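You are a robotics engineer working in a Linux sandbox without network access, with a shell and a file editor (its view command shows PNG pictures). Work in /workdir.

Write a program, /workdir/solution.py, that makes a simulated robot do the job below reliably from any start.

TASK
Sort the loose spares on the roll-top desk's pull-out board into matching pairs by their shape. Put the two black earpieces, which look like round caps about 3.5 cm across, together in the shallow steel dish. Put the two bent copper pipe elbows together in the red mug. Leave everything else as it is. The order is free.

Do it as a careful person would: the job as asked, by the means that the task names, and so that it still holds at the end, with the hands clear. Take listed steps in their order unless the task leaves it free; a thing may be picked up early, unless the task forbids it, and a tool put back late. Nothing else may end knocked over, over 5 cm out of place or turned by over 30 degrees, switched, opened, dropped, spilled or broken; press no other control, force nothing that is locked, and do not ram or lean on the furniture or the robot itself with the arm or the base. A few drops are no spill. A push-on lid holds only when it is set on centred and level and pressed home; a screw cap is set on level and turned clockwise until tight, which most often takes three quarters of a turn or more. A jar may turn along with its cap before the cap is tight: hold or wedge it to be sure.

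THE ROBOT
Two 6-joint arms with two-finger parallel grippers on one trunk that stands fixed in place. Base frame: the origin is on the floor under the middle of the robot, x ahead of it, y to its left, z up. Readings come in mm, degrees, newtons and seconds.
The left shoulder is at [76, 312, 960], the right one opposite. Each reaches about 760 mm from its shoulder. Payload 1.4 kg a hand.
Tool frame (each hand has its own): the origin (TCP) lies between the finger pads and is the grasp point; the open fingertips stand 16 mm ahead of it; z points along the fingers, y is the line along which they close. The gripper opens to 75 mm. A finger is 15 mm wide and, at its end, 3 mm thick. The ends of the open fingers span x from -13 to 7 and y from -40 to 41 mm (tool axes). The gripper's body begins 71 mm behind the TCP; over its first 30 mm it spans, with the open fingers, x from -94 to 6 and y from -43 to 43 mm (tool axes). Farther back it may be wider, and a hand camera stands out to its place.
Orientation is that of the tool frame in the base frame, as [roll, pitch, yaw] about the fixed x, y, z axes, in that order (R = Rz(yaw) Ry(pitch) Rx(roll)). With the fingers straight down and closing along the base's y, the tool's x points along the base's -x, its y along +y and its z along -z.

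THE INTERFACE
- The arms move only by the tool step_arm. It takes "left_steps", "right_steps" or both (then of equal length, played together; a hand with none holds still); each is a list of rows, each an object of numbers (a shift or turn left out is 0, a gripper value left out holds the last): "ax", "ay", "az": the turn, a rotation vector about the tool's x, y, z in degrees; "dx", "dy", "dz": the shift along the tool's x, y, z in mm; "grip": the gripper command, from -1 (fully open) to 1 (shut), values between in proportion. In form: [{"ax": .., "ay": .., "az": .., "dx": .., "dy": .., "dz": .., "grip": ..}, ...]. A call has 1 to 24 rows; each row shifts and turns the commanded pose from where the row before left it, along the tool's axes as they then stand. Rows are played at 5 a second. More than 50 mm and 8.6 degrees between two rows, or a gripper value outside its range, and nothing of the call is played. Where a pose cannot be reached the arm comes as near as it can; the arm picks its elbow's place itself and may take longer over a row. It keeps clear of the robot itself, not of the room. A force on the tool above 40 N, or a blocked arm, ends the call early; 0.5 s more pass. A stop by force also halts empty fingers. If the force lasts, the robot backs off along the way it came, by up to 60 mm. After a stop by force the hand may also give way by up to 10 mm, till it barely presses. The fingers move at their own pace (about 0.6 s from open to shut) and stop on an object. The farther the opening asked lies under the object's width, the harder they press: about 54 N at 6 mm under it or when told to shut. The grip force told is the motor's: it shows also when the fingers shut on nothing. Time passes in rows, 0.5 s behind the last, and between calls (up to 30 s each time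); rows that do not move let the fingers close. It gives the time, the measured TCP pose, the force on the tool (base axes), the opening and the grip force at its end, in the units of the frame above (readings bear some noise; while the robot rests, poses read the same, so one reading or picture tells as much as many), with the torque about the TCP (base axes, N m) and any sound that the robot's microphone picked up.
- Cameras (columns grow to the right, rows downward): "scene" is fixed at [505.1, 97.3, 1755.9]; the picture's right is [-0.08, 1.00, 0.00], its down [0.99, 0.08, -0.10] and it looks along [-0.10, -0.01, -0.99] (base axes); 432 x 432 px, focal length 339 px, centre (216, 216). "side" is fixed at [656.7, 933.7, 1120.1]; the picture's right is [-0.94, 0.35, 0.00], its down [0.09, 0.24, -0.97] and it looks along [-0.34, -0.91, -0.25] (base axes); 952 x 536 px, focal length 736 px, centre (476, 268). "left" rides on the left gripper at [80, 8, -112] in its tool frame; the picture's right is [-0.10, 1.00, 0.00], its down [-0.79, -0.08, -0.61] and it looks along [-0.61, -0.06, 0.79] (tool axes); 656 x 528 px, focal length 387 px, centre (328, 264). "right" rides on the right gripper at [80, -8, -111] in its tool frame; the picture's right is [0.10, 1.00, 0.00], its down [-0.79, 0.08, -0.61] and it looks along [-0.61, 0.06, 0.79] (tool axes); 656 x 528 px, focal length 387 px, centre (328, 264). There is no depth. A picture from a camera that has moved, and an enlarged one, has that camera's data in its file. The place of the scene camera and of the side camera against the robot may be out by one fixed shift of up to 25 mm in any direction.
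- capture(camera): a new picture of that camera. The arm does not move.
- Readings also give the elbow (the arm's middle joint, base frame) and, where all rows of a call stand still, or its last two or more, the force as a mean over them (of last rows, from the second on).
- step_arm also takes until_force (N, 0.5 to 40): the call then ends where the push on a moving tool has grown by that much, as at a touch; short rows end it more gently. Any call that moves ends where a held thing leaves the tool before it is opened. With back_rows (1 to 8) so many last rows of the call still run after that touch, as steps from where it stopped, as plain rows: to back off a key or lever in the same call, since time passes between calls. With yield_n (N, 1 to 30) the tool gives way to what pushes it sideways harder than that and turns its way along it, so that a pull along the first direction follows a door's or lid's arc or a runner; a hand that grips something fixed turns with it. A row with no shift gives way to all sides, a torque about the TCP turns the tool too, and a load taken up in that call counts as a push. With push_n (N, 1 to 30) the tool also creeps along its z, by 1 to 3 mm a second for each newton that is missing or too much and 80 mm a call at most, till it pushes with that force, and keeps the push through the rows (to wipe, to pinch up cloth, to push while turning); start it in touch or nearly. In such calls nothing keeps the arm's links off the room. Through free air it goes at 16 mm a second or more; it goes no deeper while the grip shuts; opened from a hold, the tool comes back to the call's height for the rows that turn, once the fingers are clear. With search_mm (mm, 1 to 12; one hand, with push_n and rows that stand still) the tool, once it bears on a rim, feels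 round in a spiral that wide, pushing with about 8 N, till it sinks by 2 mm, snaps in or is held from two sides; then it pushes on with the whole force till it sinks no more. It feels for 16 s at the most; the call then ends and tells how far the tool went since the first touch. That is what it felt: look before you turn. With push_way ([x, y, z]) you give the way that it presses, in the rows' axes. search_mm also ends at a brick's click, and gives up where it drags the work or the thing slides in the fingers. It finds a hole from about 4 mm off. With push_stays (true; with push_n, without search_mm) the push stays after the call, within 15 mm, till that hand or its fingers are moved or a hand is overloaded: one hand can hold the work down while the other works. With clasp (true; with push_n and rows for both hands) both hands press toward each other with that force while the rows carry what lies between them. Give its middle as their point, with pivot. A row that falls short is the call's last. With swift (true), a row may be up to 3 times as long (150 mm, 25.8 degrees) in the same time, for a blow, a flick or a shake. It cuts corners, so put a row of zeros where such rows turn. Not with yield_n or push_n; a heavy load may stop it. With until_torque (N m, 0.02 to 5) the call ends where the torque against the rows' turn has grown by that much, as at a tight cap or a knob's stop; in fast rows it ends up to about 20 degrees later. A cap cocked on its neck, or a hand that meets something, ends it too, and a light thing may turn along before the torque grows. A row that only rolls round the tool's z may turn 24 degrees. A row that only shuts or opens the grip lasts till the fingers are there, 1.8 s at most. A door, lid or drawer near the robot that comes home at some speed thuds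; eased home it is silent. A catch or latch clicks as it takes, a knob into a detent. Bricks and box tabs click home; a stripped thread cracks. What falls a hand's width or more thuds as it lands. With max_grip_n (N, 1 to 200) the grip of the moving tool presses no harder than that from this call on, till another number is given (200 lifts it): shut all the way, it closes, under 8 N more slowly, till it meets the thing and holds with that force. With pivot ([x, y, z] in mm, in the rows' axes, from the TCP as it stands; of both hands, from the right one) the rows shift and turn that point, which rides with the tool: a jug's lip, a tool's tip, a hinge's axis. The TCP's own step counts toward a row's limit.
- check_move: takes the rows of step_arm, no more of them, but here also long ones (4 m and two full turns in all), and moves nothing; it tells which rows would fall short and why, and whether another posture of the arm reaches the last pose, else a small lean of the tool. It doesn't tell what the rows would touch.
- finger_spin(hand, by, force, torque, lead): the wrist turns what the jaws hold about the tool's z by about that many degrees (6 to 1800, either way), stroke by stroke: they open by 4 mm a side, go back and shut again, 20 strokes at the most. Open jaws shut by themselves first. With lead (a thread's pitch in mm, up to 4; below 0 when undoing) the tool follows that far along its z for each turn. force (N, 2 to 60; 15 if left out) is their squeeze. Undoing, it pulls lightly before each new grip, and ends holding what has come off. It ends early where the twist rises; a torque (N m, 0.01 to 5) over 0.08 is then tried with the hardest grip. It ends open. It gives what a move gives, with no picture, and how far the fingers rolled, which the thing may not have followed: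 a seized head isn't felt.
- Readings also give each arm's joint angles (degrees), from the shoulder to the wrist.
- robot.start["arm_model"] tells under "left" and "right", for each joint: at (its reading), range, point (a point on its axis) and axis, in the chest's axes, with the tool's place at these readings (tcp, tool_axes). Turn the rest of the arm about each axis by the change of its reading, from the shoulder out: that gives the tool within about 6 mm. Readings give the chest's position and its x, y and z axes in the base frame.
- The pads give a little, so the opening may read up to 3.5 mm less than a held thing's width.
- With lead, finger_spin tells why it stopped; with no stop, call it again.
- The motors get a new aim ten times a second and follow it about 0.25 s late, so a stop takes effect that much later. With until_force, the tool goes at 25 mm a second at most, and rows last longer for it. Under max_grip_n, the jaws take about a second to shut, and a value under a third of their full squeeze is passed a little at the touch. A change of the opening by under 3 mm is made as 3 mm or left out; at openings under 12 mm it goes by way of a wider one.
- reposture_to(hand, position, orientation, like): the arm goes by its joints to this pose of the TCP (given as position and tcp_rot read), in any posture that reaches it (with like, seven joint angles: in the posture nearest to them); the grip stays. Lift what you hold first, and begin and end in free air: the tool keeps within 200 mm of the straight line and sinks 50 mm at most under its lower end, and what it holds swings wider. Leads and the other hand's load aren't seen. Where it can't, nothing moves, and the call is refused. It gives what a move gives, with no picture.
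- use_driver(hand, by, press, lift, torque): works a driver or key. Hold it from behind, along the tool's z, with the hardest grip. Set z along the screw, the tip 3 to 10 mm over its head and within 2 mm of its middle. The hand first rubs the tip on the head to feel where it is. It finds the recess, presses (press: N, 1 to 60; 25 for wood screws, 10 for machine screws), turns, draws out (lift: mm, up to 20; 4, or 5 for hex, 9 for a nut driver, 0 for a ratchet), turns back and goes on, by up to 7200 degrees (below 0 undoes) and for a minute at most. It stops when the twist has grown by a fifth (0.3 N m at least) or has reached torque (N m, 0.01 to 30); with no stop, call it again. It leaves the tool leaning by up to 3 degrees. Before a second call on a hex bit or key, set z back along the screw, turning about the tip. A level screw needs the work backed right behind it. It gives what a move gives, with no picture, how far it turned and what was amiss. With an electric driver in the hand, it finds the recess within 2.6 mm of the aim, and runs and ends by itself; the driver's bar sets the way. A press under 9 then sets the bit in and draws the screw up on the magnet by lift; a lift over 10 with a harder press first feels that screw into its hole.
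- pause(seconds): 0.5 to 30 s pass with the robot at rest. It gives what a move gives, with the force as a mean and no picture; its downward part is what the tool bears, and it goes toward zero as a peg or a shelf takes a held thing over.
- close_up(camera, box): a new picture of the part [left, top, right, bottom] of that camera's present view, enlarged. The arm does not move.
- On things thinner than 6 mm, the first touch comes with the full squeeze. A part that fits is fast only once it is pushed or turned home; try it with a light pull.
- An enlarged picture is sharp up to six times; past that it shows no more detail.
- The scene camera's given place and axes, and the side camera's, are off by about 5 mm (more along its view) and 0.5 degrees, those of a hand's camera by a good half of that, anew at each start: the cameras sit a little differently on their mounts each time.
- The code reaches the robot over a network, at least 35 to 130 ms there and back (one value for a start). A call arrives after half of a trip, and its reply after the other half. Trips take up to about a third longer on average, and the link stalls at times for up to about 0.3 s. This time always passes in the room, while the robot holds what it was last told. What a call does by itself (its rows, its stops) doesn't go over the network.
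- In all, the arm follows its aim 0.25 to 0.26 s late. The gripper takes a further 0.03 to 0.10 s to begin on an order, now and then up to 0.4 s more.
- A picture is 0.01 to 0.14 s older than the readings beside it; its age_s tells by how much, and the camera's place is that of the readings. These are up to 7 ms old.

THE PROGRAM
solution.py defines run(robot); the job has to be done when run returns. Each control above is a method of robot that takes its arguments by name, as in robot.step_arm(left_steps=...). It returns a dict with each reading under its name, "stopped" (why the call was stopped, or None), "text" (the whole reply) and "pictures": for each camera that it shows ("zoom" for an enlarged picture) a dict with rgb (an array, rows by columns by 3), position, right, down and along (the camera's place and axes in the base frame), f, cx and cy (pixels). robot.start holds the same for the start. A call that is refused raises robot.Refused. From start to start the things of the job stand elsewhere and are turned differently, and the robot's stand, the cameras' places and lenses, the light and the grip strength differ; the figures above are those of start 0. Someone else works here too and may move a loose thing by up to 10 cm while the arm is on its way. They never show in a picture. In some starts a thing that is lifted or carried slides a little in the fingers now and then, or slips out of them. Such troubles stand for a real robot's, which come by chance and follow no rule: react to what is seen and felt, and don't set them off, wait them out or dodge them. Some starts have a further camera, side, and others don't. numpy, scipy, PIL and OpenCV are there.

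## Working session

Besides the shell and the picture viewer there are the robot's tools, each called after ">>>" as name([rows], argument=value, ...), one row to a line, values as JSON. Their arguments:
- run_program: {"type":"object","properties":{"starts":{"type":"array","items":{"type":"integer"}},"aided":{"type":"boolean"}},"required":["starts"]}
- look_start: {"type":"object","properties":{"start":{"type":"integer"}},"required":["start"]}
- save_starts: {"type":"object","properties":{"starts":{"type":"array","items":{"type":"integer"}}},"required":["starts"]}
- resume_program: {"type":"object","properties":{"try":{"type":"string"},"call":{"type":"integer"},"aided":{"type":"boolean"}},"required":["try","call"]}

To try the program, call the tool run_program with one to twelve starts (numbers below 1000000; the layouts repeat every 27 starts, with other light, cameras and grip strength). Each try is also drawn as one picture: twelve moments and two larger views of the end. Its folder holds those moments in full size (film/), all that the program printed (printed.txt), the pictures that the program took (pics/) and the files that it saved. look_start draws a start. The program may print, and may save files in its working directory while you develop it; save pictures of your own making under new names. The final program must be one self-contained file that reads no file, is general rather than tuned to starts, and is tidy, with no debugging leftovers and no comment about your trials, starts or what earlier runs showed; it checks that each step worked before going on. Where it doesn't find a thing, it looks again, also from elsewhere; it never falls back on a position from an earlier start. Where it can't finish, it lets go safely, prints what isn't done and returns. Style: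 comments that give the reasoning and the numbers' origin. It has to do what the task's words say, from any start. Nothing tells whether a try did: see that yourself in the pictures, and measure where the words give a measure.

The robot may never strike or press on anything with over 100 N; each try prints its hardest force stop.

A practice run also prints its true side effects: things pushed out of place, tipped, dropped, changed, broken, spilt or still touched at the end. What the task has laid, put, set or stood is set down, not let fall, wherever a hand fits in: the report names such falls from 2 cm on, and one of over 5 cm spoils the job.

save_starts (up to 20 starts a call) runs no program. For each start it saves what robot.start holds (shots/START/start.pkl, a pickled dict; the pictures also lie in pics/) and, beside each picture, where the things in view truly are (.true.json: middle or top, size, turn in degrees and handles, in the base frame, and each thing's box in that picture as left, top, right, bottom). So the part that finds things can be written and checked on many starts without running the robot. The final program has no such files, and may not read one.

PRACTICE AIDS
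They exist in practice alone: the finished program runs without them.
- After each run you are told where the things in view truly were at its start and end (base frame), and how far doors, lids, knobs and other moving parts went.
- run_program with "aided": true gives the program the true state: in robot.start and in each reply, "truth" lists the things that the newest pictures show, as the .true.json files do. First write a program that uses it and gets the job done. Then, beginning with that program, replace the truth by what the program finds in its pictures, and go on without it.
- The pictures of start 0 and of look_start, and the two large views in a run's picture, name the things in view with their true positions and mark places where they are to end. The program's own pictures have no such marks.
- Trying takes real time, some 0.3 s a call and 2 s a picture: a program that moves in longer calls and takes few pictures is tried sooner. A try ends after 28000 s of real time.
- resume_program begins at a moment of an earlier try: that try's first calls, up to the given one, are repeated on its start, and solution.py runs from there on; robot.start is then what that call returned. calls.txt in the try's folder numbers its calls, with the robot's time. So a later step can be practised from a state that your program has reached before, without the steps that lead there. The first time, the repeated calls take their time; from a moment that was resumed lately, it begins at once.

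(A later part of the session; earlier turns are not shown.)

>>> run_program(starts=[1,2,3,4,5,6,7,9,20,26])

```text
start 1: the program crashed; ended at 63 s after 38 calls; force stops 0; side effects: elbow is still touched; picture: runs/009_start1/film.png
truly, at the start (base frame, mm): earpiece middle [597.0, 220.0, 750.0], turned -150.0 degrees; steel parts dish middle [475.0, 82.0, 759.0], turned 180.0 degrees; earpiece middle [585.0, 177.0, 751.0], turned -150.0 degrees; copper elbow middle [503.0, 283.0, 744.0], turned -160.0 degrees; mug middle [445.0, -80.0, 783.0], turned -90.0 degrees; copper elbow middle [580.0, -67.0, 744.0], turned -50.0 degrees; black desk chair backrest middle [157.0, 705.0, 742.0], turned to -0.0 degrees (shut 0.0, open 18.0); work mat middle [520.0, 105.0, 736.0], turned -179.0 degrees
truly, at the end (base frame, mm): earpiece middle [597.0, 220.0, 750.0], turned -150.0 degrees; steel parts dish middle [475.0, 82.0, 759.0], turned 180.0 degrees; earpiece middle [585.0, 177.0, 751.0], turned -150.0 degrees; copper elbow middle [503.0, 283.0, 744.0], turned -160.0 degrees; mug middle [445.0, -80.0, 783.0], turned -90.0 degrees; copper elbow middle [433.0, -62.0, 868.0], turned 49.0 degrees; work mat middle [520.0, 105.0, 736.0], turned -179.0 degrees; roll-top desk right writing board middle [588.0, 92.0, 725.0], slid to 299.9 (shut 0.0, open 320.0); link tool middle [614.0, 110.0, 744.0], turned 180.0 degrees; case opener middle [510.0, 217.0, 747.0], turned 155.0 degrees; phone middle [740.0, 28.0, 793.0], turned -114.0 degrees; phone middle [740.0, 25.0, 784.0], turned -98.0 degrees; spares bag middle [789.0, -65.0, 789.0]; wristwatch middle [588.0, 306.0, 741.0], turned -140.0 degrees; tool case middle [733.0, 235.0, 798.0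], turned 168.0 degrees
truly, parts that move: black desk chair backrest turns from 0 (shut) to 18 (open) degrees: -0 at the start, -0 to -0 on the way, -0 at the end; roll-top desk right writing board slides from 0 (shut) to 320 (open) mm: 300 at the start, 299.9 to 300 on the way, 299.9 at the end
Traceback (most recent call last):
  File "solution.py", line 1507, in run
    try: _run(_Robot(robot))
         ~~~~^^^^^^^^^^^^^^^
  File "solution.py", line 1466, in run
    Job(robot).work()
    ~~~~~~~~~~~~~~~^^
  File "solution.py", line 1457, in work
    self.deliver(arm)
    ~~~~~~~~~~~~^^^^^
  File "solution.py", line 1427, in deliver
    self.seen_again(self.look_at_load(arm), container)
    ~~~~~~~~~~~~~~~^^^^^^^^^^^^^^^^^^^^^^^^^^^^^^^^^^^
  File "solution.py", line 1370, in seen_again
    found = thing.settled(view, np.diag([1.5, 1.5, 1.0]), UP * 4, thing.middle)
                                                                  ^^^^^^^^^^^^
AttributeError: 'Mug' object has no attribute 'middle'

start 2: the program crashed; ended at 55 s after 29 calls; force stops 0; side effects: elbow is still touched; picture: runs/009_start2/film.png
truly, at the start (base frame, mm): earpiece middle [647.0, 170.0, 750.0], turned -150.0 degrees; steel parts dish middle [525.0, 32.0, 759.0], turned 180.0 degrees; earpiece middle [635.0, 127.0, 751.0], turned -150.0 degrees; copper elbow middle [513.0, 251.0, 744.0], turned -66.0 degrees; mug middle [469.0, -126.0, 783.0], turned -110.0 degrees; copper elbow middle [632.0, -151.0, 744.0], turned 71.0 degrees; case opener middle [560.0, 167.0, 747.0], turned 155.0 degrees; work mat middle [570.0, 55.0, 736.0], turned -179.0 degrees
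truly, at the end (base frame, mm): earpiece middle [647.0, 170.0, 750.0], turned -150.0 degrees; steel parts dish middle [525.0, 32.0, 759.0], turned 180.0 degrees; earpiece middle [635.0, 127.0, 751.0], turned -150.0 degrees; copper elbow middle [472.0, -105.0, 866.0], turned 107.0 degrees; mug middle [470.0, -126.0, 783.0], turned -110.0 degrees; copper elbow middle [632.0, -151.0, 744.0], turned 71.0 degrees; work mat middle [570.0, 55.0, 736.0], turned -179.0 degrees; roll-top desk right writing board middle [638.0, 42.0, 725.0], slid to 300.0 (shut 0.0, open 320.0); link tool middle [663.0, 60.0, 744.0], turned 180.0 degrees; case opener middle [560.0, 167.0, 747.0], turned 155.0 degrees; phone middle [790.0, -22.0, 793.0], turned -114.0 degrees; phone middle [790.0, -25.0, 784.0], turned -98.0 degrees; spares bag middle [839.0, -115.0, 789.0]; wristwatch middle [638.0, 256.0, 741.0], turned -140.0 degrees; tool case middle [783.0, 185.0, 798.0], turned 168.0 degrees
truly, parts that move: black desk chair backrest turns from 0 (shut) to 18 (open) degrees: -0 at the start, -0 to -0 on the way, -0 at the end; roll-top desk right writing board slides from 0 (shut) to 320 (open) mm: 300 at the start, 300 to 300 on the way, 300 at the end
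Traceback (most recent call last):
  File "solution.py", line 1507, in run
    try: _run(_Robot(robot))
         ~~~~^^^^^^^^^^^^^^^
  File "solution.py", line 1466, in run
    Job(robot).work()
    ~~~~~~~~~~~~~~~^^
  File "solution.py", line 1457, in work
    self.deliver(arm)
    ~~~~~~~~~~~~^^^^^
  File "solution.py", line 1427, in deliver
    self.seen_again(self.look_at_load(arm), container)
    ~~~~~~~~~~~~~~~^^^^^^^^^^^^^^^^^^^^^^^^^^^^^^^^^^^
  File "solution.py", line 1370, in seen_again
    found = thing.settled(view, np.diag([1.5, 1.5, 1.0]), UP * 4, thing.middle)
                                                                  ^^^^^^^^^^^^
AttributeError: 'Mug' object has no attribute 'middle'

start 3: the program crashed; ended at 55 s after 32 calls; force stops 0; side effects: elbow is still touched; picture: runs/009_start3/film.png
truly, at the start (base frame, mm): earpiece middle [696.0, 120.0, 750.0], turned -150.0 degrees; steel parts dish middle [575.0, -18.0, 759.0], turned 180.0 degrees; earpiece middle [685.0, 77.0, 751.0], turned -150.0 degrees; copper elbow middle [540.0, 176.0, 744.0], turned -95.0 degrees; mug middle [498.0, -171.0, 783.0], turned -102.0 degrees; copper elbow middle [625.0, -176.0, 744.0], turned 155.0 degrees; black desk chair backrest middle [257.0, 605.0, 742.0], turned to -0.0 degrees (shut 0.0, open 18.0)
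truly, at the end (base frame, mm): earpiece middle [697.0, 120.0, 750.0], turned -150.0 degrees; steel parts dish middle [575.0, -18.0, 759.0], turned 180.0 degrees; earpiece middle [685.0, 77.0, 751.0], turned -150.0 degrees; copper elbow middle [540.0, 176.0, 744.0], turned -95.0 degrees; mug middle [498.0, -171.0, 783.0], turned -102.0 degrees; copper elbow middle [498.0, -161.0, 870.0], turned 68.0 degrees; work mat middle [620.0, 5.0, 736.0], turned -179.0 degrees; roll-top desk right writing board middle [688.0, -8.0, 725.0], slid to 300.0 (shut 0.0, open 320.0); link tool middle [713.0, 10.0, 744.0], turned 180.0 degrees; case opener middle [610.0, 117.0, 747.0], turned 155.0 degrees; phone middle [840.0, -72.0, 793.0], turned -114.0 degrees; phone middle [840.0, -75.0, 784.0], turned -98.0 degrees; black desk chair backrest middle [257.0, 605.0, 742.0], turned to -0.0 degrees (shut 0.0, open 18.0); spares bag middle [889.0, -165.0, 789.0]; wristwatch middle [688.0, 206.0, 741.0], turned -140.0 degrees
truly, parts that move: black desk chair backrest turns from 0 (shut) to 18 (open) degrees: -0 at the start, -0 to -0 on the way, -0 at the end; roll-top desk right writing board slides from 0 (shut) to 320 (open) mm: 300 at the start, 300 to 300 on the way, 300 at the end
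Traceback (most recent call last):
  File "solution.py", line 1507, in run
    try: _run(_Robot(robot))
         ~~~~^^^^^^^^^^^^^^^
  File "solution.py", line 1466, in run
    Job(robot).work()
    ~~~~~~~~~~~~~~~^^
  File "solution.py", line 1457, in work
    self.deliver(arm)
    ~~~~~~~~~~~~^^^^^
  File "solution.py", line 1427, in deliver
    self.seen_again(self.look_at_load(arm), container)
    ~~~~~~~~~~~~~~~^^^^^^^^^^^^^^^^^^^^^^^^^^^^^^^^^^^
  File "solution.py", line 1370, in seen_again
    found = thing.settled(view, np.diag([1.5, 1.5, 1.0]), UP * 4, thing.middle)
                                                                  ^^^^^^^^^^^^
AttributeError: 'Mug' object has no attribute 'middle'

start 4: the program crashed; ended at 63 s after 34 calls; force stops 0; side effects: elbow is still touched; picture: runs/009_start4/film.png
truly, at the start (base frame, mm): earpiece middle [646.0, 120.0, 750.0], turned -150.0 degrees; steel parts dish middle [525.0, -17.0, 759.0], turned 180.0 degrees; earpiece middle [635.0, 77.0, 751.0], turned -150.0 degrees; copper elbow middle [553.0, 184.0, 744.0], turned -160.0 degrees; mug middle [495.0, -179.0, 783.0], turned -90.0 degrees; copper elbow middle [630.0, -166.0, 744.0], turned -50.0 degrees; case opener middle [560.0, 117.0, 747.0], turned 155.0 degrees; work mat middle [570.0, 5.0, 736.0], turned -179.0 degrees; wristwatch middle [638.0, 207.0, 741.0], turned -140.0 degrees
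truly, at the end (base frame, mm): earpiece middle [647.0, 120.0, 750.0], turned -150.0 degrees; steel parts dish middle [525.0, -17.0, 759.0], turned 180.0 degrees; earpiece middle [635.0, 77.0, 751.0], turned -150.0 degrees; copper elbow middle [553.0, 184.0, 744.0], turned -160.0 degrees; mug middle [495.0, -179.0, 783.0], turned -90.0 degrees; copper elbow middle [487.0, -166.0, 872.0], turned 105.0 degrees; work mat middle [570.0, 5.0, 736.0], turned -179.0 degrees; roll-top desk right writing board middle [638.0, -7.0, 725.0], slid to 299.9 (shut 0.0, open 320.0); link tool middle [663.0, 11.0, 744.0], turned 180.0 degrees; phone middle [790.0, -72.0, 793.0], turned -114.0 degrees; phone middle [790.0, -75.0, 784.0], turned -98.0 degrees; case opener middle [560.0, 117.0, 747.0], turned 155.0 degrees; spares bag middle [839.0, -164.0, 789.0]; black desk chair backrest middle [207.0, 605.0, 742.0], turned to -0.0 degrees (shut 0.0, open 18.0); tool case middle [783.0, 135.0, 798.0], turned 168.0 degrees; wristwatch middle [638.0, 207.0, 741.0], turned -140.0 degrees
truly, parts that move: black desk chair backrest turns from 0 (shut) to 18 (open) degrees: -0 at the start, -0 to -0 on the way, -0 at the end; roll-top desk right writing board slides from 0 (shut) to 320 (open) mm: 300 at the start, 299.9 to 300 on the way, 299.9 at the end
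Traceback (most recent call last):
  File "solution.py", line 1507, in run
    try: _run(_Robot(robot))
         ~~~~^^^^^^^^^^^^^^^
  File "solution.py", line 1466, in run
    Job(robot).work()
    ~~~~~~~~~~~~~~~^^
  File "solution.py", line 1457, in work
    self.deliver(arm)
    ~~~~~~~~~~~~^^^^^
  File "solution.py", line 1427, in deliver
    self.seen_again(self.look_at_load(arm), container)
    ~~~~~~~~~~~~~~~^^^^^^^^^^^^^^^^^^^^^^^^^^^^^^^^^^^
  File "solution.py", line 1370, in seen_again
    found = thing.settled(view, np.diag([1.5, 1.5, 1.0]), UP * 4, thing.middle)
                                                                  ^^^^^^^^^^^^
AttributeError: 'Mug' object has no attribute 'middle'

start 5: the program crashed; ended at 56 s after 31 calls; force stops 0; side effects: elbow is still touched; picture: runs/009_start5/film.png
truly, at the start (base frame, mm): earpiece middle [597.0, 220.0, 750.0], turned -150.0 degrees; steel parts dish middle [475.0, 82.0, 759.0], turned 180.0 degrees; earpiece middle [585.0, 177.0, 751.0], turned -150.0 degrees; copper elbow middle [503.0, 283.0, 744.0], turned -160.0 degrees; mug middle [445.0, -80.0, 783.0], turned -90.0 degrees; copper elbow middle [580.0, -67.0, 744.0], turned -50.0 degrees; black desk chair backrest middle [157.0, 705.0, 742.0], turned to -0.0 degrees (shut 0.0, open 18.0); work mat middle [520.0, 105.0, 736.0], turned -179.0 degrees
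truly, at the end (base frame, mm): earpiece middle [597.0, 220.0, 750.0], turned -150.0 degrees; steel parts dish middle [475.0, 82.0, 759.0], turned 180.0 degrees; earpiece middle [585.0, 177.0, 751.0], turned -150.0 degrees; copper elbow middle [503.0, 283.0, 744.0], turned -160.0 degrees; mug middle [445.0, -80.0, 783.0], turned -90.0 degrees; copper elbow middle [442.0, -58.0, 870.0], turned 51.0 degrees; work mat middle [520.0, 105.0, 736.0], turned -179.0 degrees; roll-top desk right writing board middle [588.0, 92.0, 725.0], slid to 299.9 (shut 0.0, open 320.0); link tool middle [613.0, 110.0, 744.0], turned 180.0 degrees; phone middle [740.0, 28.0, 793.0], turned -114.0 degrees; case opener middle [510.0, 217.0, 747.0], turned 155.0 degrees; phone middle [740.0, 25.0, 784.0], turned -98.0 degrees; spares bag middle [789.0, -65.0, 789.0]; wristwatch middle [588.0, 306.0, 741.0], turned -140.0 degrees; tool case middle [733.0, 235.0, 798.0], turned 168.0 degrees
truly, parts that move: black desk chair backrest turns from 0 (shut) to 18 (open) degrees: -0 at the start, -0 to -0 on the way, -0 at the end; roll-top desk right writing board slides from 0 (shut) to 320 (open) mm: 300 at the start, 299.9 to 300 on the way, 299.9 at the end
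Traceback (most recent call last):
  File "solution.py", line 1507, in run
    try: _run(_Robot(robot))
         ~~~~^^^^^^^^^^^^^^^
  File "solution.py", line 1466, in run
    Job(robot).work()
    ~~~~~~~~~~~~~~~^^
  File "solution.py", line 1457, in work
    self.deliver(arm)
    ~~~~~~~~~~~~^^^^^
  File "solution.py", line 1427, in deliver
    self.seen_again(self.look_at_load(arm), container)
    ~~~~~~~~~~~~~~~^^^^^^^^^^^^^^^^^^^^^^^^^^^^^^^^^^^
  File "solution.py", line 1370, in seen_again
    found = thing.settled(view, np.diag([1.5, 1.5, 1.0]), UP * 4, thing.middle)
                                                                  ^^^^^^^^^^^^
AttributeError: 'Mug' object has no attribute 'middle'

start 6: the program crashed; ended at 50 s after 31 calls; force stops 0; side effects: elbow is still touched; picture: runs/009_start6/film.png
truly, at the start (base frame, mm): earpiece middle [647.0, 170.0, 750.0], turned -150.0 degrees; steel parts dish middle [525.0, 32.0, 759.0], turned 180.0 degrees; earpiece middle [635.0, 127.0, 751.0], turned -150.0 degrees; copper elbow middle [427.0, 218.0, 744.0], turned -32.0 degrees; mug middle [488.0, -136.0, 783.0], turned -129.0 degrees; copper elbow middle [626.0, -154.0, 744.0], turned -136.0 degrees; case opener middle [560.0, 167.0, 747.0], turned 155.0 degrees; work mat middle [570.0, 55.0, 736.0], turned -179.0 degrees
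truly, at the end (base frame, mm): earpiece middle [647.0, 170.0, 750.0], turned -150.0 degrees; steel parts dish middle [525.0, 32.0, 759.0], turned 180.0 degrees; earpiece middle [635.0, 127.0, 751.0], turned -150.0 degrees; copper elbow middle [501.0, -116.0, 866.0], turned -164.0 degrees; mug middle [488.0, -137.0, 783.0], turned -129.0 degrees; copper elbow middle [626.0, -154.0, 744.0], turned -136.0 degrees; work mat middle [570.0, 55.0, 736.0], turned -179.0 degrees; roll-top desk right writing board middle [638.0, 42.0, 725.0], slid to 300.0 (shut 0.0, open 320.0); link tool middle [663.0, 60.0, 744.0], turned 180.0 degrees; phone middle [790.0, -22.0, 793.0], turned -114.0 degrees; case opener middle [560.0, 167.0, 747.0], turned 155.0 degrees; phone middle [790.0, -25.0, 784.0], turned -98.0 degrees; spares bag middle [839.0, -115.0, 789.0]; wristwatch middle [638.0, 256.0, 741.0], turned -140.0 degrees; tool case middle [783.0, 185.0, 798.0], turned 168.0 degrees
truly, parts that move: black desk chair backrest turns from 0 (shut) to 18 (open) degrees: -0 at the start, -0 to -0 on the way, -0 at the end; roll-top desk right writing board slides from 0 (shut) to 320 (open) mm: 300 at the start, 300 to 300 on the way, 300 at the end
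Traceback (most recent call last):
  File "solution.py", line 1507, in run
    try: _run(_Robot(robot))
         ~~~~^^^^^^^^^^^^^^^
  File "solution.py", line 1466, in run
    Job(robot).work()
    ~~~~~~~~~~~~~~~^^
  File "solution.py", line 1457, in work
    self.deliver(arm)
    ~~~~~~~~~~~~^^^^^
  File "solution.py", line 1427, in deliver
    self.seen_again(self.look_at_load(arm), container)
    ~~~~~~~~~~~~~~~^^^^^^^^^^^^^^^^^^^^^^^^^^^^^^^^^^^
  File "solution.py", line 1370, in seen_again
    found = thing.settled(view, np.diag([1.5, 1.5, 1.0]), UP * 4, thing.middle)
                                                                  ^^^^^^^^^^^^
AttributeError: 'Mug' object has no attribute 'middle'

start 7: the program crashed; ended at 95 s after 57 calls; force stops 0; side effects: elbow is still touched; picture: runs/009_start7/film.png
truly, at the start (base frame, mm): earpiece middle [696.0, 170.0, 750.0], turned -150.0 degrees; steel parts dish middle [575.0, 33.0, 759.0], turned 180.0 degrees; earpiece middle [685.0, 127.0, 751.0], turned -150.0 degrees; copper elbow middle [498.0, 238.0, 744.0], turned 53.0 degrees; mug middle [545.0, -129.0, 783.0], turned -90.0 degrees; copper elbow middle [695.0, -110.0, 744.0], turned -45.0 degrees; case opener middle [610.0, 167.0, 747.0], turned 155.0 degrees
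truly, at the end (base frame, mm): earpiece middle [696.0, 170.0, 750.0], turned -150.0 degrees; steel parts dish middle [575.0, 33.0, 759.0], turned 180.0 degrees; earpiece middle [685.0, 127.0, 751.0], turned -150.0 degrees; copper elbow middle [536.0, -116.0, 871.0], turned 134.0 degrees; mug middle [545.0, -129.0, 783.0], turned -90.0 degrees; copper elbow middle [697.0, -115.0, 744.0], turned -53.0 degrees; work mat middle [620.0, 55.0, 736.0], turned -179.0 degrees; roll-top desk right writing board middle [688.0, 43.0, 725.0], slid to 300.0 (shut 0.0, open 320.0); link tool middle [713.0, 61.0, 744.0], turned 180.0 degrees; case opener middle [610.0, 167.0, 747.0], turned 155.0 degrees; phone middle [840.0, -22.0, 793.0], turned -114.0 degrees; phone middle [840.0, -25.0, 784.0], turned -98.0 degrees; spares bag middle [889.0, -114.0, 789.0]; wristwatch middle [688.0, 257.0, 741.0], turned -140.0 degrees; tool case middle [833.0, 185.0, 798.0], turned 168.0 degrees; strap box middle [985.0, -56.0, 820.0], turned -170.0 degrees
truly, parts that move: black desk chair backrest turns from 0 (shut) to 18 (open) degrees: -0 at the start, -0 to -0 on the way, -0 at the end; roll-top desk right writing board slides from 0 (shut) to 320 (open) mm: 300 at the start, 300 to 300 on the way, 300 at the end
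Starting over: the copper elbow was missed
Traceback (most recent call last):
  File "solution.py", line 1507, in run
    try: _run(_Robot(robot))
         ~~~~^^^^^^^^^^^^^^^
  File "solution.py", line 1466, in run
    Job(robot).work()
    ~~~~~~~~~~~~~~~^^
  File "solution.py", line 1457, in work
    self.deliver(arm)
    ~~~~~~~~~~~~^^^^^
  File "solution.py", line 1427, in deliver
    self.seen_again(self.look_at_load(arm), container)
    ~~~~~~~~~~~~~~~^^^^^^^^^^^^^^^^^^^^^^^^^^^^^^^^^^^
  File "solution.py", line 1370, in seen_again
    found = thing.settled(view, np.diag([1.5, 1.5, 1.0]), UP * 4, thing.middle)
                                                                  ^^^^^^^^^^^^
AttributeError: 'Mug' object has no attribute 'middle'

start 9: the program crashed; ended at 140 s after 82 calls; force stops 0; side effects: elbow is still touched; picture: runs/009_start9/film.png
truly, at the start (base frame, mm): earpiece middle [696.0, 270.0, 750.0], turned -150.0 degrees; steel parts dish middle [575.0, 133.0, 759.0], turned 180.0 degrees; earpiece middle [685.0, 227.0, 751.0], turned -150.0 degrees; copper elbow middle [556.0, 347.0, 744.0], turned -83.0 degrees; mug middle [521.0, -3.0, 785.0], turned -177.0 degrees; copper elbow middle [695.0, -23.0, 744.0], turned -38.0 degrees; case opener middle [610.0, 267.0, 747.0], turned 155.0 degrees; work mat middle [620.0, 155.0, 736.0], turned -179.0 degrees
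truly, at the end (base frame, mm): earpiece middle [696.0, 270.0, 750.0], turned -150.0 degrees; steel parts dish middle [575.0, 133.0, 759.0], turned 180.0 degrees; earpiece middle [685.0, 227.0, 751.0], turned -150.0 degrees; copper elbow middle [545.0, 0.0, 872.0], turned -140.0 degrees; mug middle [521.0, -4.0, 785.0], turned -177.0 degrees; copper elbow middle [694.0, -20.0, 744.0], turned -32.0 degrees; work mat middle [620.0, 155.0, 736.0], turned -179.0 degrees; roll-top desk right writing board middle [688.0, 143.0, 725.0], slid to 300.0 (shut 0.0, open 320.0); link tool middle [713.0, 161.0, 744.0], turned 180.0 degrees; case opener middle [610.0, 267.0, 747.0], turned 155.0 degrees; phone middle [840.0, 78.0, 793.0], turned -114.0 degrees; phone middle [840.0, 75.0, 784.0], turned -98.0 degrees; spares bag middle [889.0, -14.0, 789.0]; wristwatch middle [688.0, 357.0, 741.0], turned -140.0 degrees; tool case middle [833.0, 285.0, 798.0], turned 168.0 degrees
truly, parts that move: roll-top desk right writing board slides from 0 (shut) to 320 (open) mm: 300 at the start, 300 to 300 on the way, 300 at the end
Starting over: the copper elbow is not where it was
Starting over: the copper elbow is not where it was
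Starting over: the copper elbow was missed
Traceback (most recent call last):
  File "solution.py", line 1507, in run
    try: _run(_Robot(robot))
         ~~~~^^^^^^^^^^^^^^^
  File "solution.py", line 1466, in run
    Job(robot).work()
    ~~~~~~~~~~~~~~~^^
  File "solution.py", line 1457, in work
    self.deliver(arm)
    ~~~~~~~~~~~~^^^^^
  File "solution.py", line 1427, in deliver
    self.seen_again(self.look_at_load(arm), container)
    ~~~~~~~~~~~~~~~^^^^^^^^^^^^^^^^^^^^^^^^^^^^^^^^^^^
  File "solution.py", line 1370, in seen_again
    found = thing.settled(view, np.diag([1.5, 1.5, 1.0]), UP * 4, thing.middle)
                                                                  ^^^^^^^^^^^^
AttributeError: 'Mug' object has no attribute 'middle'

start 20: the program crashed; ended at 54 s after 37 calls; force stops 0; side effects: elbow is still touched; picture: runs/009_start20/film.png
truly, at the start (base frame, mm): earpiece middle [696.0, 120.0, 750.0], turned -150.0 degrees; steel parts dish middle [575.0, -18.0, 759.0], turned 180.0 degrees; earpiece middle [685.0, 77.0, 751.0], turned -150.0 degrees; copper elbow middle [558.0, 198.0, 744.0], turned -47.0 degrees; mug middle [551.0, -173.0, 784.0], turned -176.0 degrees; copper elbow middle [693.0, -179.0, 744.0], turned -93.0 degrees; case opener middle [610.0, 117.0, 747.0], turned 155.0 degrees
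truly, at the end (base frame, mm): earpiece middle [697.0, 120.0, 750.0], turned -150.0 degrees; steel parts dish middle [575.0, -18.0, 759.0], turned 180.0 degrees; earpiece middle [685.0, 77.0, 751.0], turned -150.0 degrees; copper elbow middle [558.0, 198.0, 744.0], turned -47.0 degrees; mug middle [551.0, -173.0, 784.0], turned -176.0 degrees; copper elbow middle [567.0, -178.0, 869.0], turned -119.0 degrees; work mat middle [620.0, 5.0, 736.0], turned -179.0 degrees; roll-top desk right writing board middle [688.0, -8.0, 725.0], slid to 299.9 (shut 0.0, open 320.0); link tool middle [713.0, 10.0, 744.0], turned 180.0 degrees; phone middle [840.0, -72.0, 793.0], turned -114.0 degrees; phone middle [840.0, -75.0, 784.0], turned -98.0 degrees; case opener middle [610.0, 117.0, 747.0], turned 155.0 degrees; spares bag middle [889.0, -165.0, 789.0]; black desk chair backrest middle [257.0, 605.0, 742.0], turned to -0.0 degrees (shut 0.0, open 18.0); tool case middle [833.0, 135.0, 798.0], turned 168.0 degrees; wristwatch middle [688.0, 206.0, 741.0], turned -140.0 degrees
truly, parts that move: black desk chair backrest turns from 0 (shut) to 18 (open) degrees: -0 at the start, -0 to -0 on the way, -0 at the end; roll-top desk right writing board slides from 0 (shut) to 320 (open) mm: 300 at the start, 299.9 to 300 on the way, 299.9 at the end
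Traceback (most recent call last):
  File "solution.py", line 1507, in run
    try: _run(_Robot(robot))
         ~~~~^^^^^^^^^^^^^^^
  File "solution.py", line 1466, in run
    Job(robot).work()
    ~~~~~~~~~~~~~~~^^
  File "solution.py", line 1457, in work
    self.deliver(arm)
    ~~~~~~~~~~~~^^^^^
  File "solution.py", line 1427, in deliver
    self.seen_again(self.look_at_load(arm), container)
    ~~~~~~~~~~~~~~~^^^^^^^^^^^^^^^^^^^^^^^^^^^^^^^^^^^
  File "solution.py", line 1370, in seen_again
    found = thing.settled(view, np.diag([1.5, 1.5, 1.0]), UP * 4, thing.middle)
                                                                  ^^^^^^^^^^^^
AttributeError: 'Mug' object has no attribute 'middle'

start 26: the program crashed; ended at 79 s after 52 calls; force stops 0; side effects: elbow is still touched; picture: runs/009_start26/film.png
truly, at the start (base frame, mm): earpiece middle [746.0, 170.0, 750.0], turned -150.0 degrees; steel parts dish middle [625.0, 33.0, 759.0], turned 180.0 degrees; earpiece middle [735.0, 127.0, 751.0], turned -150.0 degrees; copper elbow middle [631.0, 245.0, 744.0], turned -103.0 degrees; mug middle [562.0, -125.0, 783.0], turned -78.0 degrees; copper elbow middle [747.0, -137.0, 744.0], turned 25.0 degrees
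truly, at the end (base frame, mm): earpiece middle [747.0, 170.0, 750.0], turned -150.0 degrees; steel parts dish middle [626.0, 33.0, 759.0], turned 180.0 degrees; earpiece middle [735.0, 127.0, 751.0], turned -150.0 degrees; copper elbow middle [631.0, 245.0, 744.0], turned -103.0 degrees; mug middle [562.0, -125.0, 783.0], turned -78.0 degrees; copper elbow middle [551.0, -122.0, 867.0], turned 104.0 degrees; work mat middle [670.0, 55.0, 736.0], turned -179.0 degrees; roll-top desk right writing board middle [738.0, 43.0, 725.0], slid to 299.7 (shut 0.0, open 320.0); link tool middle [764.0, 61.0, 744.0], turned 180.0 degrees; case opener middle [660.0, 167.0, 747.0], turned 155.0 degrees; phone middle [890.0, -22.0, 793.0], turned -114.0 degrees; phone middle [890.0, -25.0, 784.0], turned -98.0 degrees; black desk chair backrest middle [307.0, 655.0, 742.0], turned to -0.0 degrees (shut 0.0, open 18.0); wristwatch middle [738.0, 257.0, 741.0], turned -140.0 degrees
truly, parts that move: black desk chair backrest turns from 0 (shut) to 18 (open) degrees: -0 at the start, -0 to -0 on the way, -0 at the end; roll-top desk right writing board slides from 0 (shut) to 320 (open) mm: 300 at the start, 299.7 to 300 on the way, 299.7 at the end; roll-top desk right top drawer slides from 0 (shut) to 400 (open) mm: 0 at the start, 0 to 0 on the way, 0 at the end
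Starting over: the copper elbow is not where it was
Traceback (most recent call last):
  File "solution.py", line 1507, in run
    try: _run(_Robot(robot))
         ~~~~^^^^^^^^^^^^^^^
  File "solution.py", line 1466, in run
    Job(robot).work()
    ~~~~~~~~~~~~~~~^^
  File "solution.py", line 1457, in work
    self.deliver(arm)
    ~~~~~~~~~~~~^^^^^
  File "solution.py", line 1427, in deliver
    self.seen_again(self.look_at_load(arm), container)
    ~~~~~~~~~~~~~~~^^^^^^^^^^^^^^^^^^^^^^^^^^^^^^^^^^^
  File "solution.py", line 1370, in seen_again
    found = thing.settled(view, np.diag([1.5, 1.5, 1.0]), UP * 4, thing.middle)
                                                                  ^^^^^^^^^^^^
AttributeError: 'Mug' object has no attribute 'middle'
```

```bash
cd /workdir && wc -l src/*.py dev.py rv.py plan0.py && cat src/a_head.py src/b_arm.py src/c_view.py
```

```text
  111 src/a_head.py
  115 src/b_arm.py
  109 src/c_view.py
   76 src/d_board.py
  352 src/e_things.py
   88 src/g_chart.py
  249 src/h_plan.py
  211 src/i_control.py
  155 src/j_job.py
   49 dev.py
   39 rv.py
   26 plan0.py
 1580 total
"""Sorts the spares on the pull-out board: earpieces into the dish, elbows into the mug.

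How it works
  * The scene camera's close-ups are joined into one picture from above. It gives the
    places of all things, and serves as a map of the board's grain and the mat's grid.
  * The joint readings miss the hand's true pose by degrees, so each hand picture is laid
    over that map. This tells where the hand really is, and the readings are corrected.
  * With its fingers straight down an arm reaches only the front of the board. Every grasp
    and release is therefore chosen among many leaning poses, by reach and by clearance
    between a point model of the hand and a model of the desk and the things on it.
  * The thing is looked at again just before it is taken, and so is its container before
    it is let go. After each thing the board is surveyed anew, and what is left is done next.

Units are mm, degrees and newtons, in the base frame as the scene camera gives it.
"""
import copy
from types import SimpleNamespace

import cv2
import numpy as np
from scipy.spatial.transform import Rotation


# ---------------------------------------------------------------- small geometry

UP = np.array([0.0, 0.0, 1.0])


def rot(axis, degrees):
    """Rotation matrices about axis 0, 1 or 2, for any array of angles."""
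    angle = np.radians(np.asarray(degrees, float))
    i, j = (axis + 1) % 3, (axis + 2) % 3
    R = np.zeros(angle.shape + (3, 3))
    R[..., axis, axis] = 1
    R[..., i, i] = R[..., j, j] = np.cos(angle)
    R[..., j, i] = np.sin(angle)
    R[..., i, j] = -np.sin(angle)
    return R


def turn(vector):
    """Rotation matrices from rotation vectors in degrees."""
    return Rotation.from_rotvec(vector, degrees=True).as_matrix()


def turn_of(R):
    return Rotation.from_matrix(R).as_rotvec(degrees=True)


def norm(v):
    return np.sqrt(np.einsum("...i,...i->...", v, v))


def unit(v):
    return v / (norm(v)[..., None] + 1e-9)


def apply(R, v):
    """R times v, for stacks of either."""
    return np.einsum("...ij,...j->...i", R, v)


def placed(points, p, R):
    """Points of a body at each of the poses p, R."""
    return points @ np.swapaxes(R, -1, -2) + p[..., None, :]


def combinations(*values):
    """All combinations of the values, one column for each argument."""
    return np.stack(np.meshgrid(*values, indexing="ij"), -1).reshape(-1, len(values)).astype(float)


def ring(rx, ry, z, count=24):
    angle = np.arange(count) * 2 * np.pi / count
    return np.column_stack([rx * np.cos(angle), ry * np.sin(angle), np.full(count, z)])


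def climb(score, x, steps, rounds=4):
    """Pattern search: the nearby x of highest score, with the steps halved each round."""
    x, steps = np.array(x, float), np.array(steps, float)
    moves = combinations(*[(0, -1, 1)] * len(x))
    for _ in range(rounds):
        for _ in range(12):
            scores = score(x + moves * steps)
            best = int(np.argmax(scores))
            x = x + moves[best] * steps
            if best == 0:
                break
        steps = steps / 2
    return x, float(scores[best])


def search(cost, low, high):
    """The x of least cost in a box: random samples, then ever closer ones around the best."""
    random = np.random.default_rng(0)
    low, high = np.array(low, float), np.array(high, float)
    x = random.uniform(low, high, (24000, len(low)))
    costs = cost(x)
    for spread in (0.12, 0.08, 0.06, 0.04, 0.025, 0.015):
        best = np.argsort(costs)[:24]
        new = x[random.choice(best, 700)] + spread * (high - low) * random.normal(size=(700, len(low)))
        new = np.clip(new, low, high)
        x, costs = np.concatenate([x[best], new]), np.concatenate([costs[best], cost(new)])
    return x[np.argmin(costs)], float(costs.min())


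def short_of(value, wanted, scale):
    """The cost of a value under the wanted one: 1 for a shortfall of scale, and growing by the square."""
    return (np.maximum(wanted - value, 0) / scale) ** 2


# ---------------------------------------------------------------- arm and hand
# Link sizes and joint ranges are those of robot.start["arm_model"], without its idle third
# joint: base, shoulder, elbow, wrist pitch, wrist yaw, roll. The two arms mirror each other.

SIDE = {"left": 1, "right": -1}
JOINT_LOW = np.array([-148, -88, 20, -88, 2, -118.0])   # the elbow is straight at 13.8
JOINT_HIGH = np.array([173, 118, 175, 88, 178, 118.0])
SHOULDER_OUT, UPPER_ARM, FOREARM, WRIST = 20.0, 264.0, np.array([-60.0, 0, 245]), 73.8
WRIST_TO_TCP = np.array([44.0, 0, 166.5])
FINGERS_DOWN = np.diag([-1.0, 1, -1])
FULL_OPENING = 75.0


def arm_base(hand):
    return np.array([60.0, 300 * SIDE[hand], 960])


def forward(hand, q):
    """The tool's pose at the joint angles q."""
    side = SIDE[hand]
    base = rot(2, -side * q[..., 0])
    upper = base @ rot(1, q[..., 1])
    fore = upper @ rot(1, q[..., 2])
    wrist = fore @ rot(1, q[..., 3])
    R = wrist @ rot(1, -180) @ rot(0, side * (q[..., 4] - 90)) @ rot(2, side * q[..., 5]) @ FINGERS_DOWN
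    p = (arm_base(hand) + SHOULDER_OUT * base[..., 0] + UPPER_ARM * upper[..., 2] + fore @ FOREARM
         + WRIST * wrist[..., 2] + R @ WRIST_TO_TCP)
    return p, R


def inverse(hand, p, R):
    """The joint angles of a pose; NaN where the arm is too short."""
    side = SIDE[hand]
    wrist = p - R @ WRIST_TO_TCP - arm_base(hand)
    heading = np.degrees(np.arctan2(wrist[..., 1], wrist[..., 0]))
    M = rot(2, -heading) @ R @ FINGERS_DOWN
    pitch = np.arctan2(M[..., 0, 2], M[..., 2, 2]) + np.pi
    yaw = np.arcsin(np.clip(-M[..., 1, 2], -1, 1))
    roll = np.arctan2(M[..., 1, 0], M[..., 1, 1])
    out = norm(wrist[..., :2]) - SHOULDER_OUT - WRIST * np.sin(pitch)
    up = wrist[..., 2] - WRIST * np.cos(pitch)
    length = norm(FOREARM)
    cosine = (out ** 2 + up ** 2 - UPPER_ARM ** 2 - length ** 2) / (2 * UPPER_ARM * length)
    bend = np.arccos(np.where(np.abs(cosine) <= 1, cosine, np.nan))
    shoulder = np.arctan2(out, up) - np.arctan2(length * np.sin(bend), UPPER_ARM + length * np.cos(bend))
    elbow = bend + np.arctan2(-FOREARM[0], FOREARM[2])
    angles = np.degrees([shoulder, elbow, pitch - shoulder - elbow, np.pi / 2 + side * yaw, side * roll])
    return np.stack([-side * heading, *angles], -1)


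def joint_margin(q):
    """Degrees to the nearest joint limit; far below zero for a pose out of reach."""
    return np.nan_to_num(np.minimum(q - JOINT_LOW, JOINT_HIGH - q).min(-1), nan=-99)


# A finger is a wedge, measured in pictures from the side: its edge toward the camera is
# straight, at x = 7. Rows: z in the tool frame, x of the slanting edge, thickness.
FINGER = np.array([(-70, -95, 22), (-56, -95, 22), (-47, -95, 19), (-41, -75, 17), (-34, -57, 14),
                   (-24, -44, 11.4), (-12, -33, 6.8), (8, -13, 3.3), (16, -4, 1.6)])
FINGER_FRONT, FINGER_TIP = 7.0, 16.0
BODY = combinations((-94, 7), (-43, 43), (-101, -66))


def finger_points(spacing):
    """Points on the skin of the finger on the +y side, with its pad at y = 0."""
    points = []
    z = FINGER_TIP
    while z > FINGER[0, 0]:
        back, thickness = (np.interp(z, FINGER[:, 0], FINGER[:, i]) for i in (1, 2))
        step = spacing * (1 + (FINGER_TIP - z) / 50)  # finest at the tips, where room is tightest
        xs = np.linspace(back, FINGER_FRONT, int((FINGER_FRONT - back) / (1.5 * step)) + 2)
        points += [(x, thickness, z) for x in xs] + [(x, 0, z) for x in xs[[0, -1]]]
        z -= step
    points = np.array(points)
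    points[:, 0] = np.minimum(points[:, 0], 4 + 0.7 * (FINGER_TIP - points[:, 2]))  # the corner is rounded
    return points


def pad_margin(point):
    """How far a point of the tool frame lies inside the outline of the pads."""
    x, _, z = np.moveaxis(point, -1, 0)
    return np.minimum(np.minimum(FINGER_FRONT - x, FINGER_TIP - z), (x - z + 21) / np.sqrt(2))


def body_points(hand, spacing):
    """Points on the gripper's body, its motor, the wrist, and the camera on its rod."""
    box = combinations(*[np.linspace(low, high, int((high - low) / spacing) + 2)
                         for low, high in zip(BODY[0], BODY[-1])])
    shell = box[np.any((box == BODY[0]) | (box == BODY[-1]), 1)]
    motor = [ring(36, 36, z, 8) + (-44, 0, 0) for z in (-120, -160, -200)]
    camera = np.array([83, 8 * SIDE[hand], -115])
    rod = [np.array([-10, 0, -125]) * (1 - t) + camera * t + (0, y, 7) for t in (0.3, 0.5, 0.7) for y in (-6, 6)]
    return np.concatenate([shell, *motor, rod, camera + combinations(*[(-12, 12)] * 3) @ rot(1, 37.7)])


class HandShape:
    def __init__(self, hand, spacing):
        self.finger, self.body = finger_points(spacing), body_points(hand, 4 * spacing)

    def fingers(self, opening):
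        """The points of both fingers, for one opening or for an array of them."""
        one = self.finger + np.multiply.outer(opening, [(0, 0.5, 0)])
        return np.concatenate([one, one * (1, -1, 1)], -2)


def hand_hulls(opening):
    """Convex parts, in the tool frame, that together cover what the hand camera sees of the hand."""
    hulls = [BODY]
    for side in (1, -1):
        for levels in (FINGER[:7], FINGER[6:]):
            hulls.append(np.array([(x, side * (opening / 2 + y), z) for z, back, thickness in levels
                                   for x in (back, FINGER_FRONT) for y in (0, thickness)]))
    return hulls


# ---------------------------------------------------------------- pictures

def blur(image, sigma):
    return cv2.GaussianBlur(np.asarray(image, np.float32), (0, 0), sigma)


def disc(radius):
    return cv2.getStructuringElement(cv2.MORPH_ELLIPSE, (2 * int(radius) + 1,) * 2)


def grown(mask, radius):
    return cv2.dilate(mask.astype(np.uint8), disc(radius)) > 0


def shrunk(mask, radius):
    return cv2.erode(mask.astype(np.uint8), disc(radius)) > 0


def ramp(value, low, high):
    return np.clip((value - low) / (high - low), 0, 1)


def fill_hull(mask, pixels, value):
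    hull = cv2.convexHull(np.clip(pixels.reshape(-1, 2), -8000, 8000).round().astype(np.int32))
    cv2.fillConvexPoly(mask, hull, value)


def plane_grid(centre, half_x, half_y, step):
    """Points of a level plane, rows along x and columns along y."""
    x, y = np.meshgrid(np.arange(-half_x, half_x, step), np.arange(-half_y, half_y, step), indexing="ij")
    return np.dstack([x, y, 0 * x]) + centre


class View:
    """A picture with its camera.

    Colours are judged by "red" = log(R / G), which shading leaves alone. Against grey things
    the mat lies about 0.16 lower, the wood 0.3 higher, copper 0.6 and the mug 0.7 or more.
    "yellow" = log(G / B) tells copper from the mug's glaze, "grey" is the log of the
    brightness, and "free" marks the pixels that show the room and not the hand.
    """

    def __init__(self, picture):
        self.rgb = picture["rgb"]
        self.pos = np.array(picture["position"], float)
        axes = np.column_stack([picture["right"], picture["down"], picture["along"]])
        self.R = Rotation.from_matrix(axes).as_matrix()
        self.f = picture["f"]
        self.centre = np.array([picture["cx"], picture["cy"]]) - 0.5
        self.size = np.array(self.rgb.shape[1::-1])
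        # The 6 counts that are added keep the grain of dark pixels from blowing up in the log.
        smooth = blur(self.rgb, 0.7) + 6
        self.red = np.log(smooth[..., 0] / smooth[..., 1])
        self.yellow = np.log(smooth[..., 1] / smooth[..., 2])
        self.grey = np.log(smooth.mean(2))
        self.free = np.ones(self.red.shape, np.float32)

    def moved(self, pivot, x):
        """A copy whose camera is turned by x[3:] about the pivot and shifted by x[:3]."""
        view = copy.copy(self)
        view.pos, view.R = pivot + x[:3] + turn(x[3:]) @ (self.pos - pivot), turn(x[3:]) @ self.R
        return view

    def project(self, points):
        local = (points - self.pos) @ self.R
        return self.centre + self.f * local[..., :2] / np.maximum(local[..., 2:], 1)

    def rays(self, pixels):
        xy = (pixels - self.centre) / self.f
        return np.concatenate([xy, np.ones_like(xy[..., :1])], -1) @ self.R.T

    def on_plane(self, pixels, z):
        rays = self.rays(pixels)
        return self.pos + rays * (z - self.pos[2]) / rays[..., 2:]

    def sample(self, points, *images):
        """The images' values where the points (a 2-d array of them) show; 0 outside."""
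        pixels = self.project(points).astype(np.float32)
        return [cv2.remap(image, pixels, None, cv2.INTER_LINEAR) for image in images]


def close_up(robot, view, point, half):
    """An enlarged scene picture that shows half mm to each side of the point."""
    middle = view.project(point)
    reach = half * view.f / norm(point - view.pos)
    low = np.clip(middle - reach, 0, view.size - 2 * reach - 1)
    box = [int(v) for v in (*low, *(low + 2 * reach))]
    return View(robot.close_up(camera="scene", box=box)["pictures"]["zoom"])


def joined(views, centre, step=0.6):
    """One picture straight down from the place that the views share, step mm to the pixel."""
    points = plane_grid(centre, 210, 300, step)
    colour = np.zeros(points.shape, np.float32)
    total = np.zeros(points.shape[:2], np.float32)
    for view in views:
        pixels = view.project(points)
        # Seams are blended over 30 px, and an enlarged picture outweighs the whole one.
        weight = np.clip(np.minimum(pixels, view.size - 1 - pixels).min(-1), 0, 30) * (view.f / 1000) ** 4
        colour += view.sample(points, view.rgb)[0] * weight[..., None]
        total += weight
    pos = views[0].pos
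    cy, cx = (pos - points[0, 0])[:2] / step + 0.5
    top = View(dict(rgb=colour / (total[..., None] + 1e-9), position=pos, right=(0, 1, 0), down=(1, 0, 0),
                    along=(0, 0, -1), f=(pos[2] - centre[2]) / step, cx=cx, cy=cy))
    top.free = shrunk(total > 0, 3).astype(np.float32)
    return top
```

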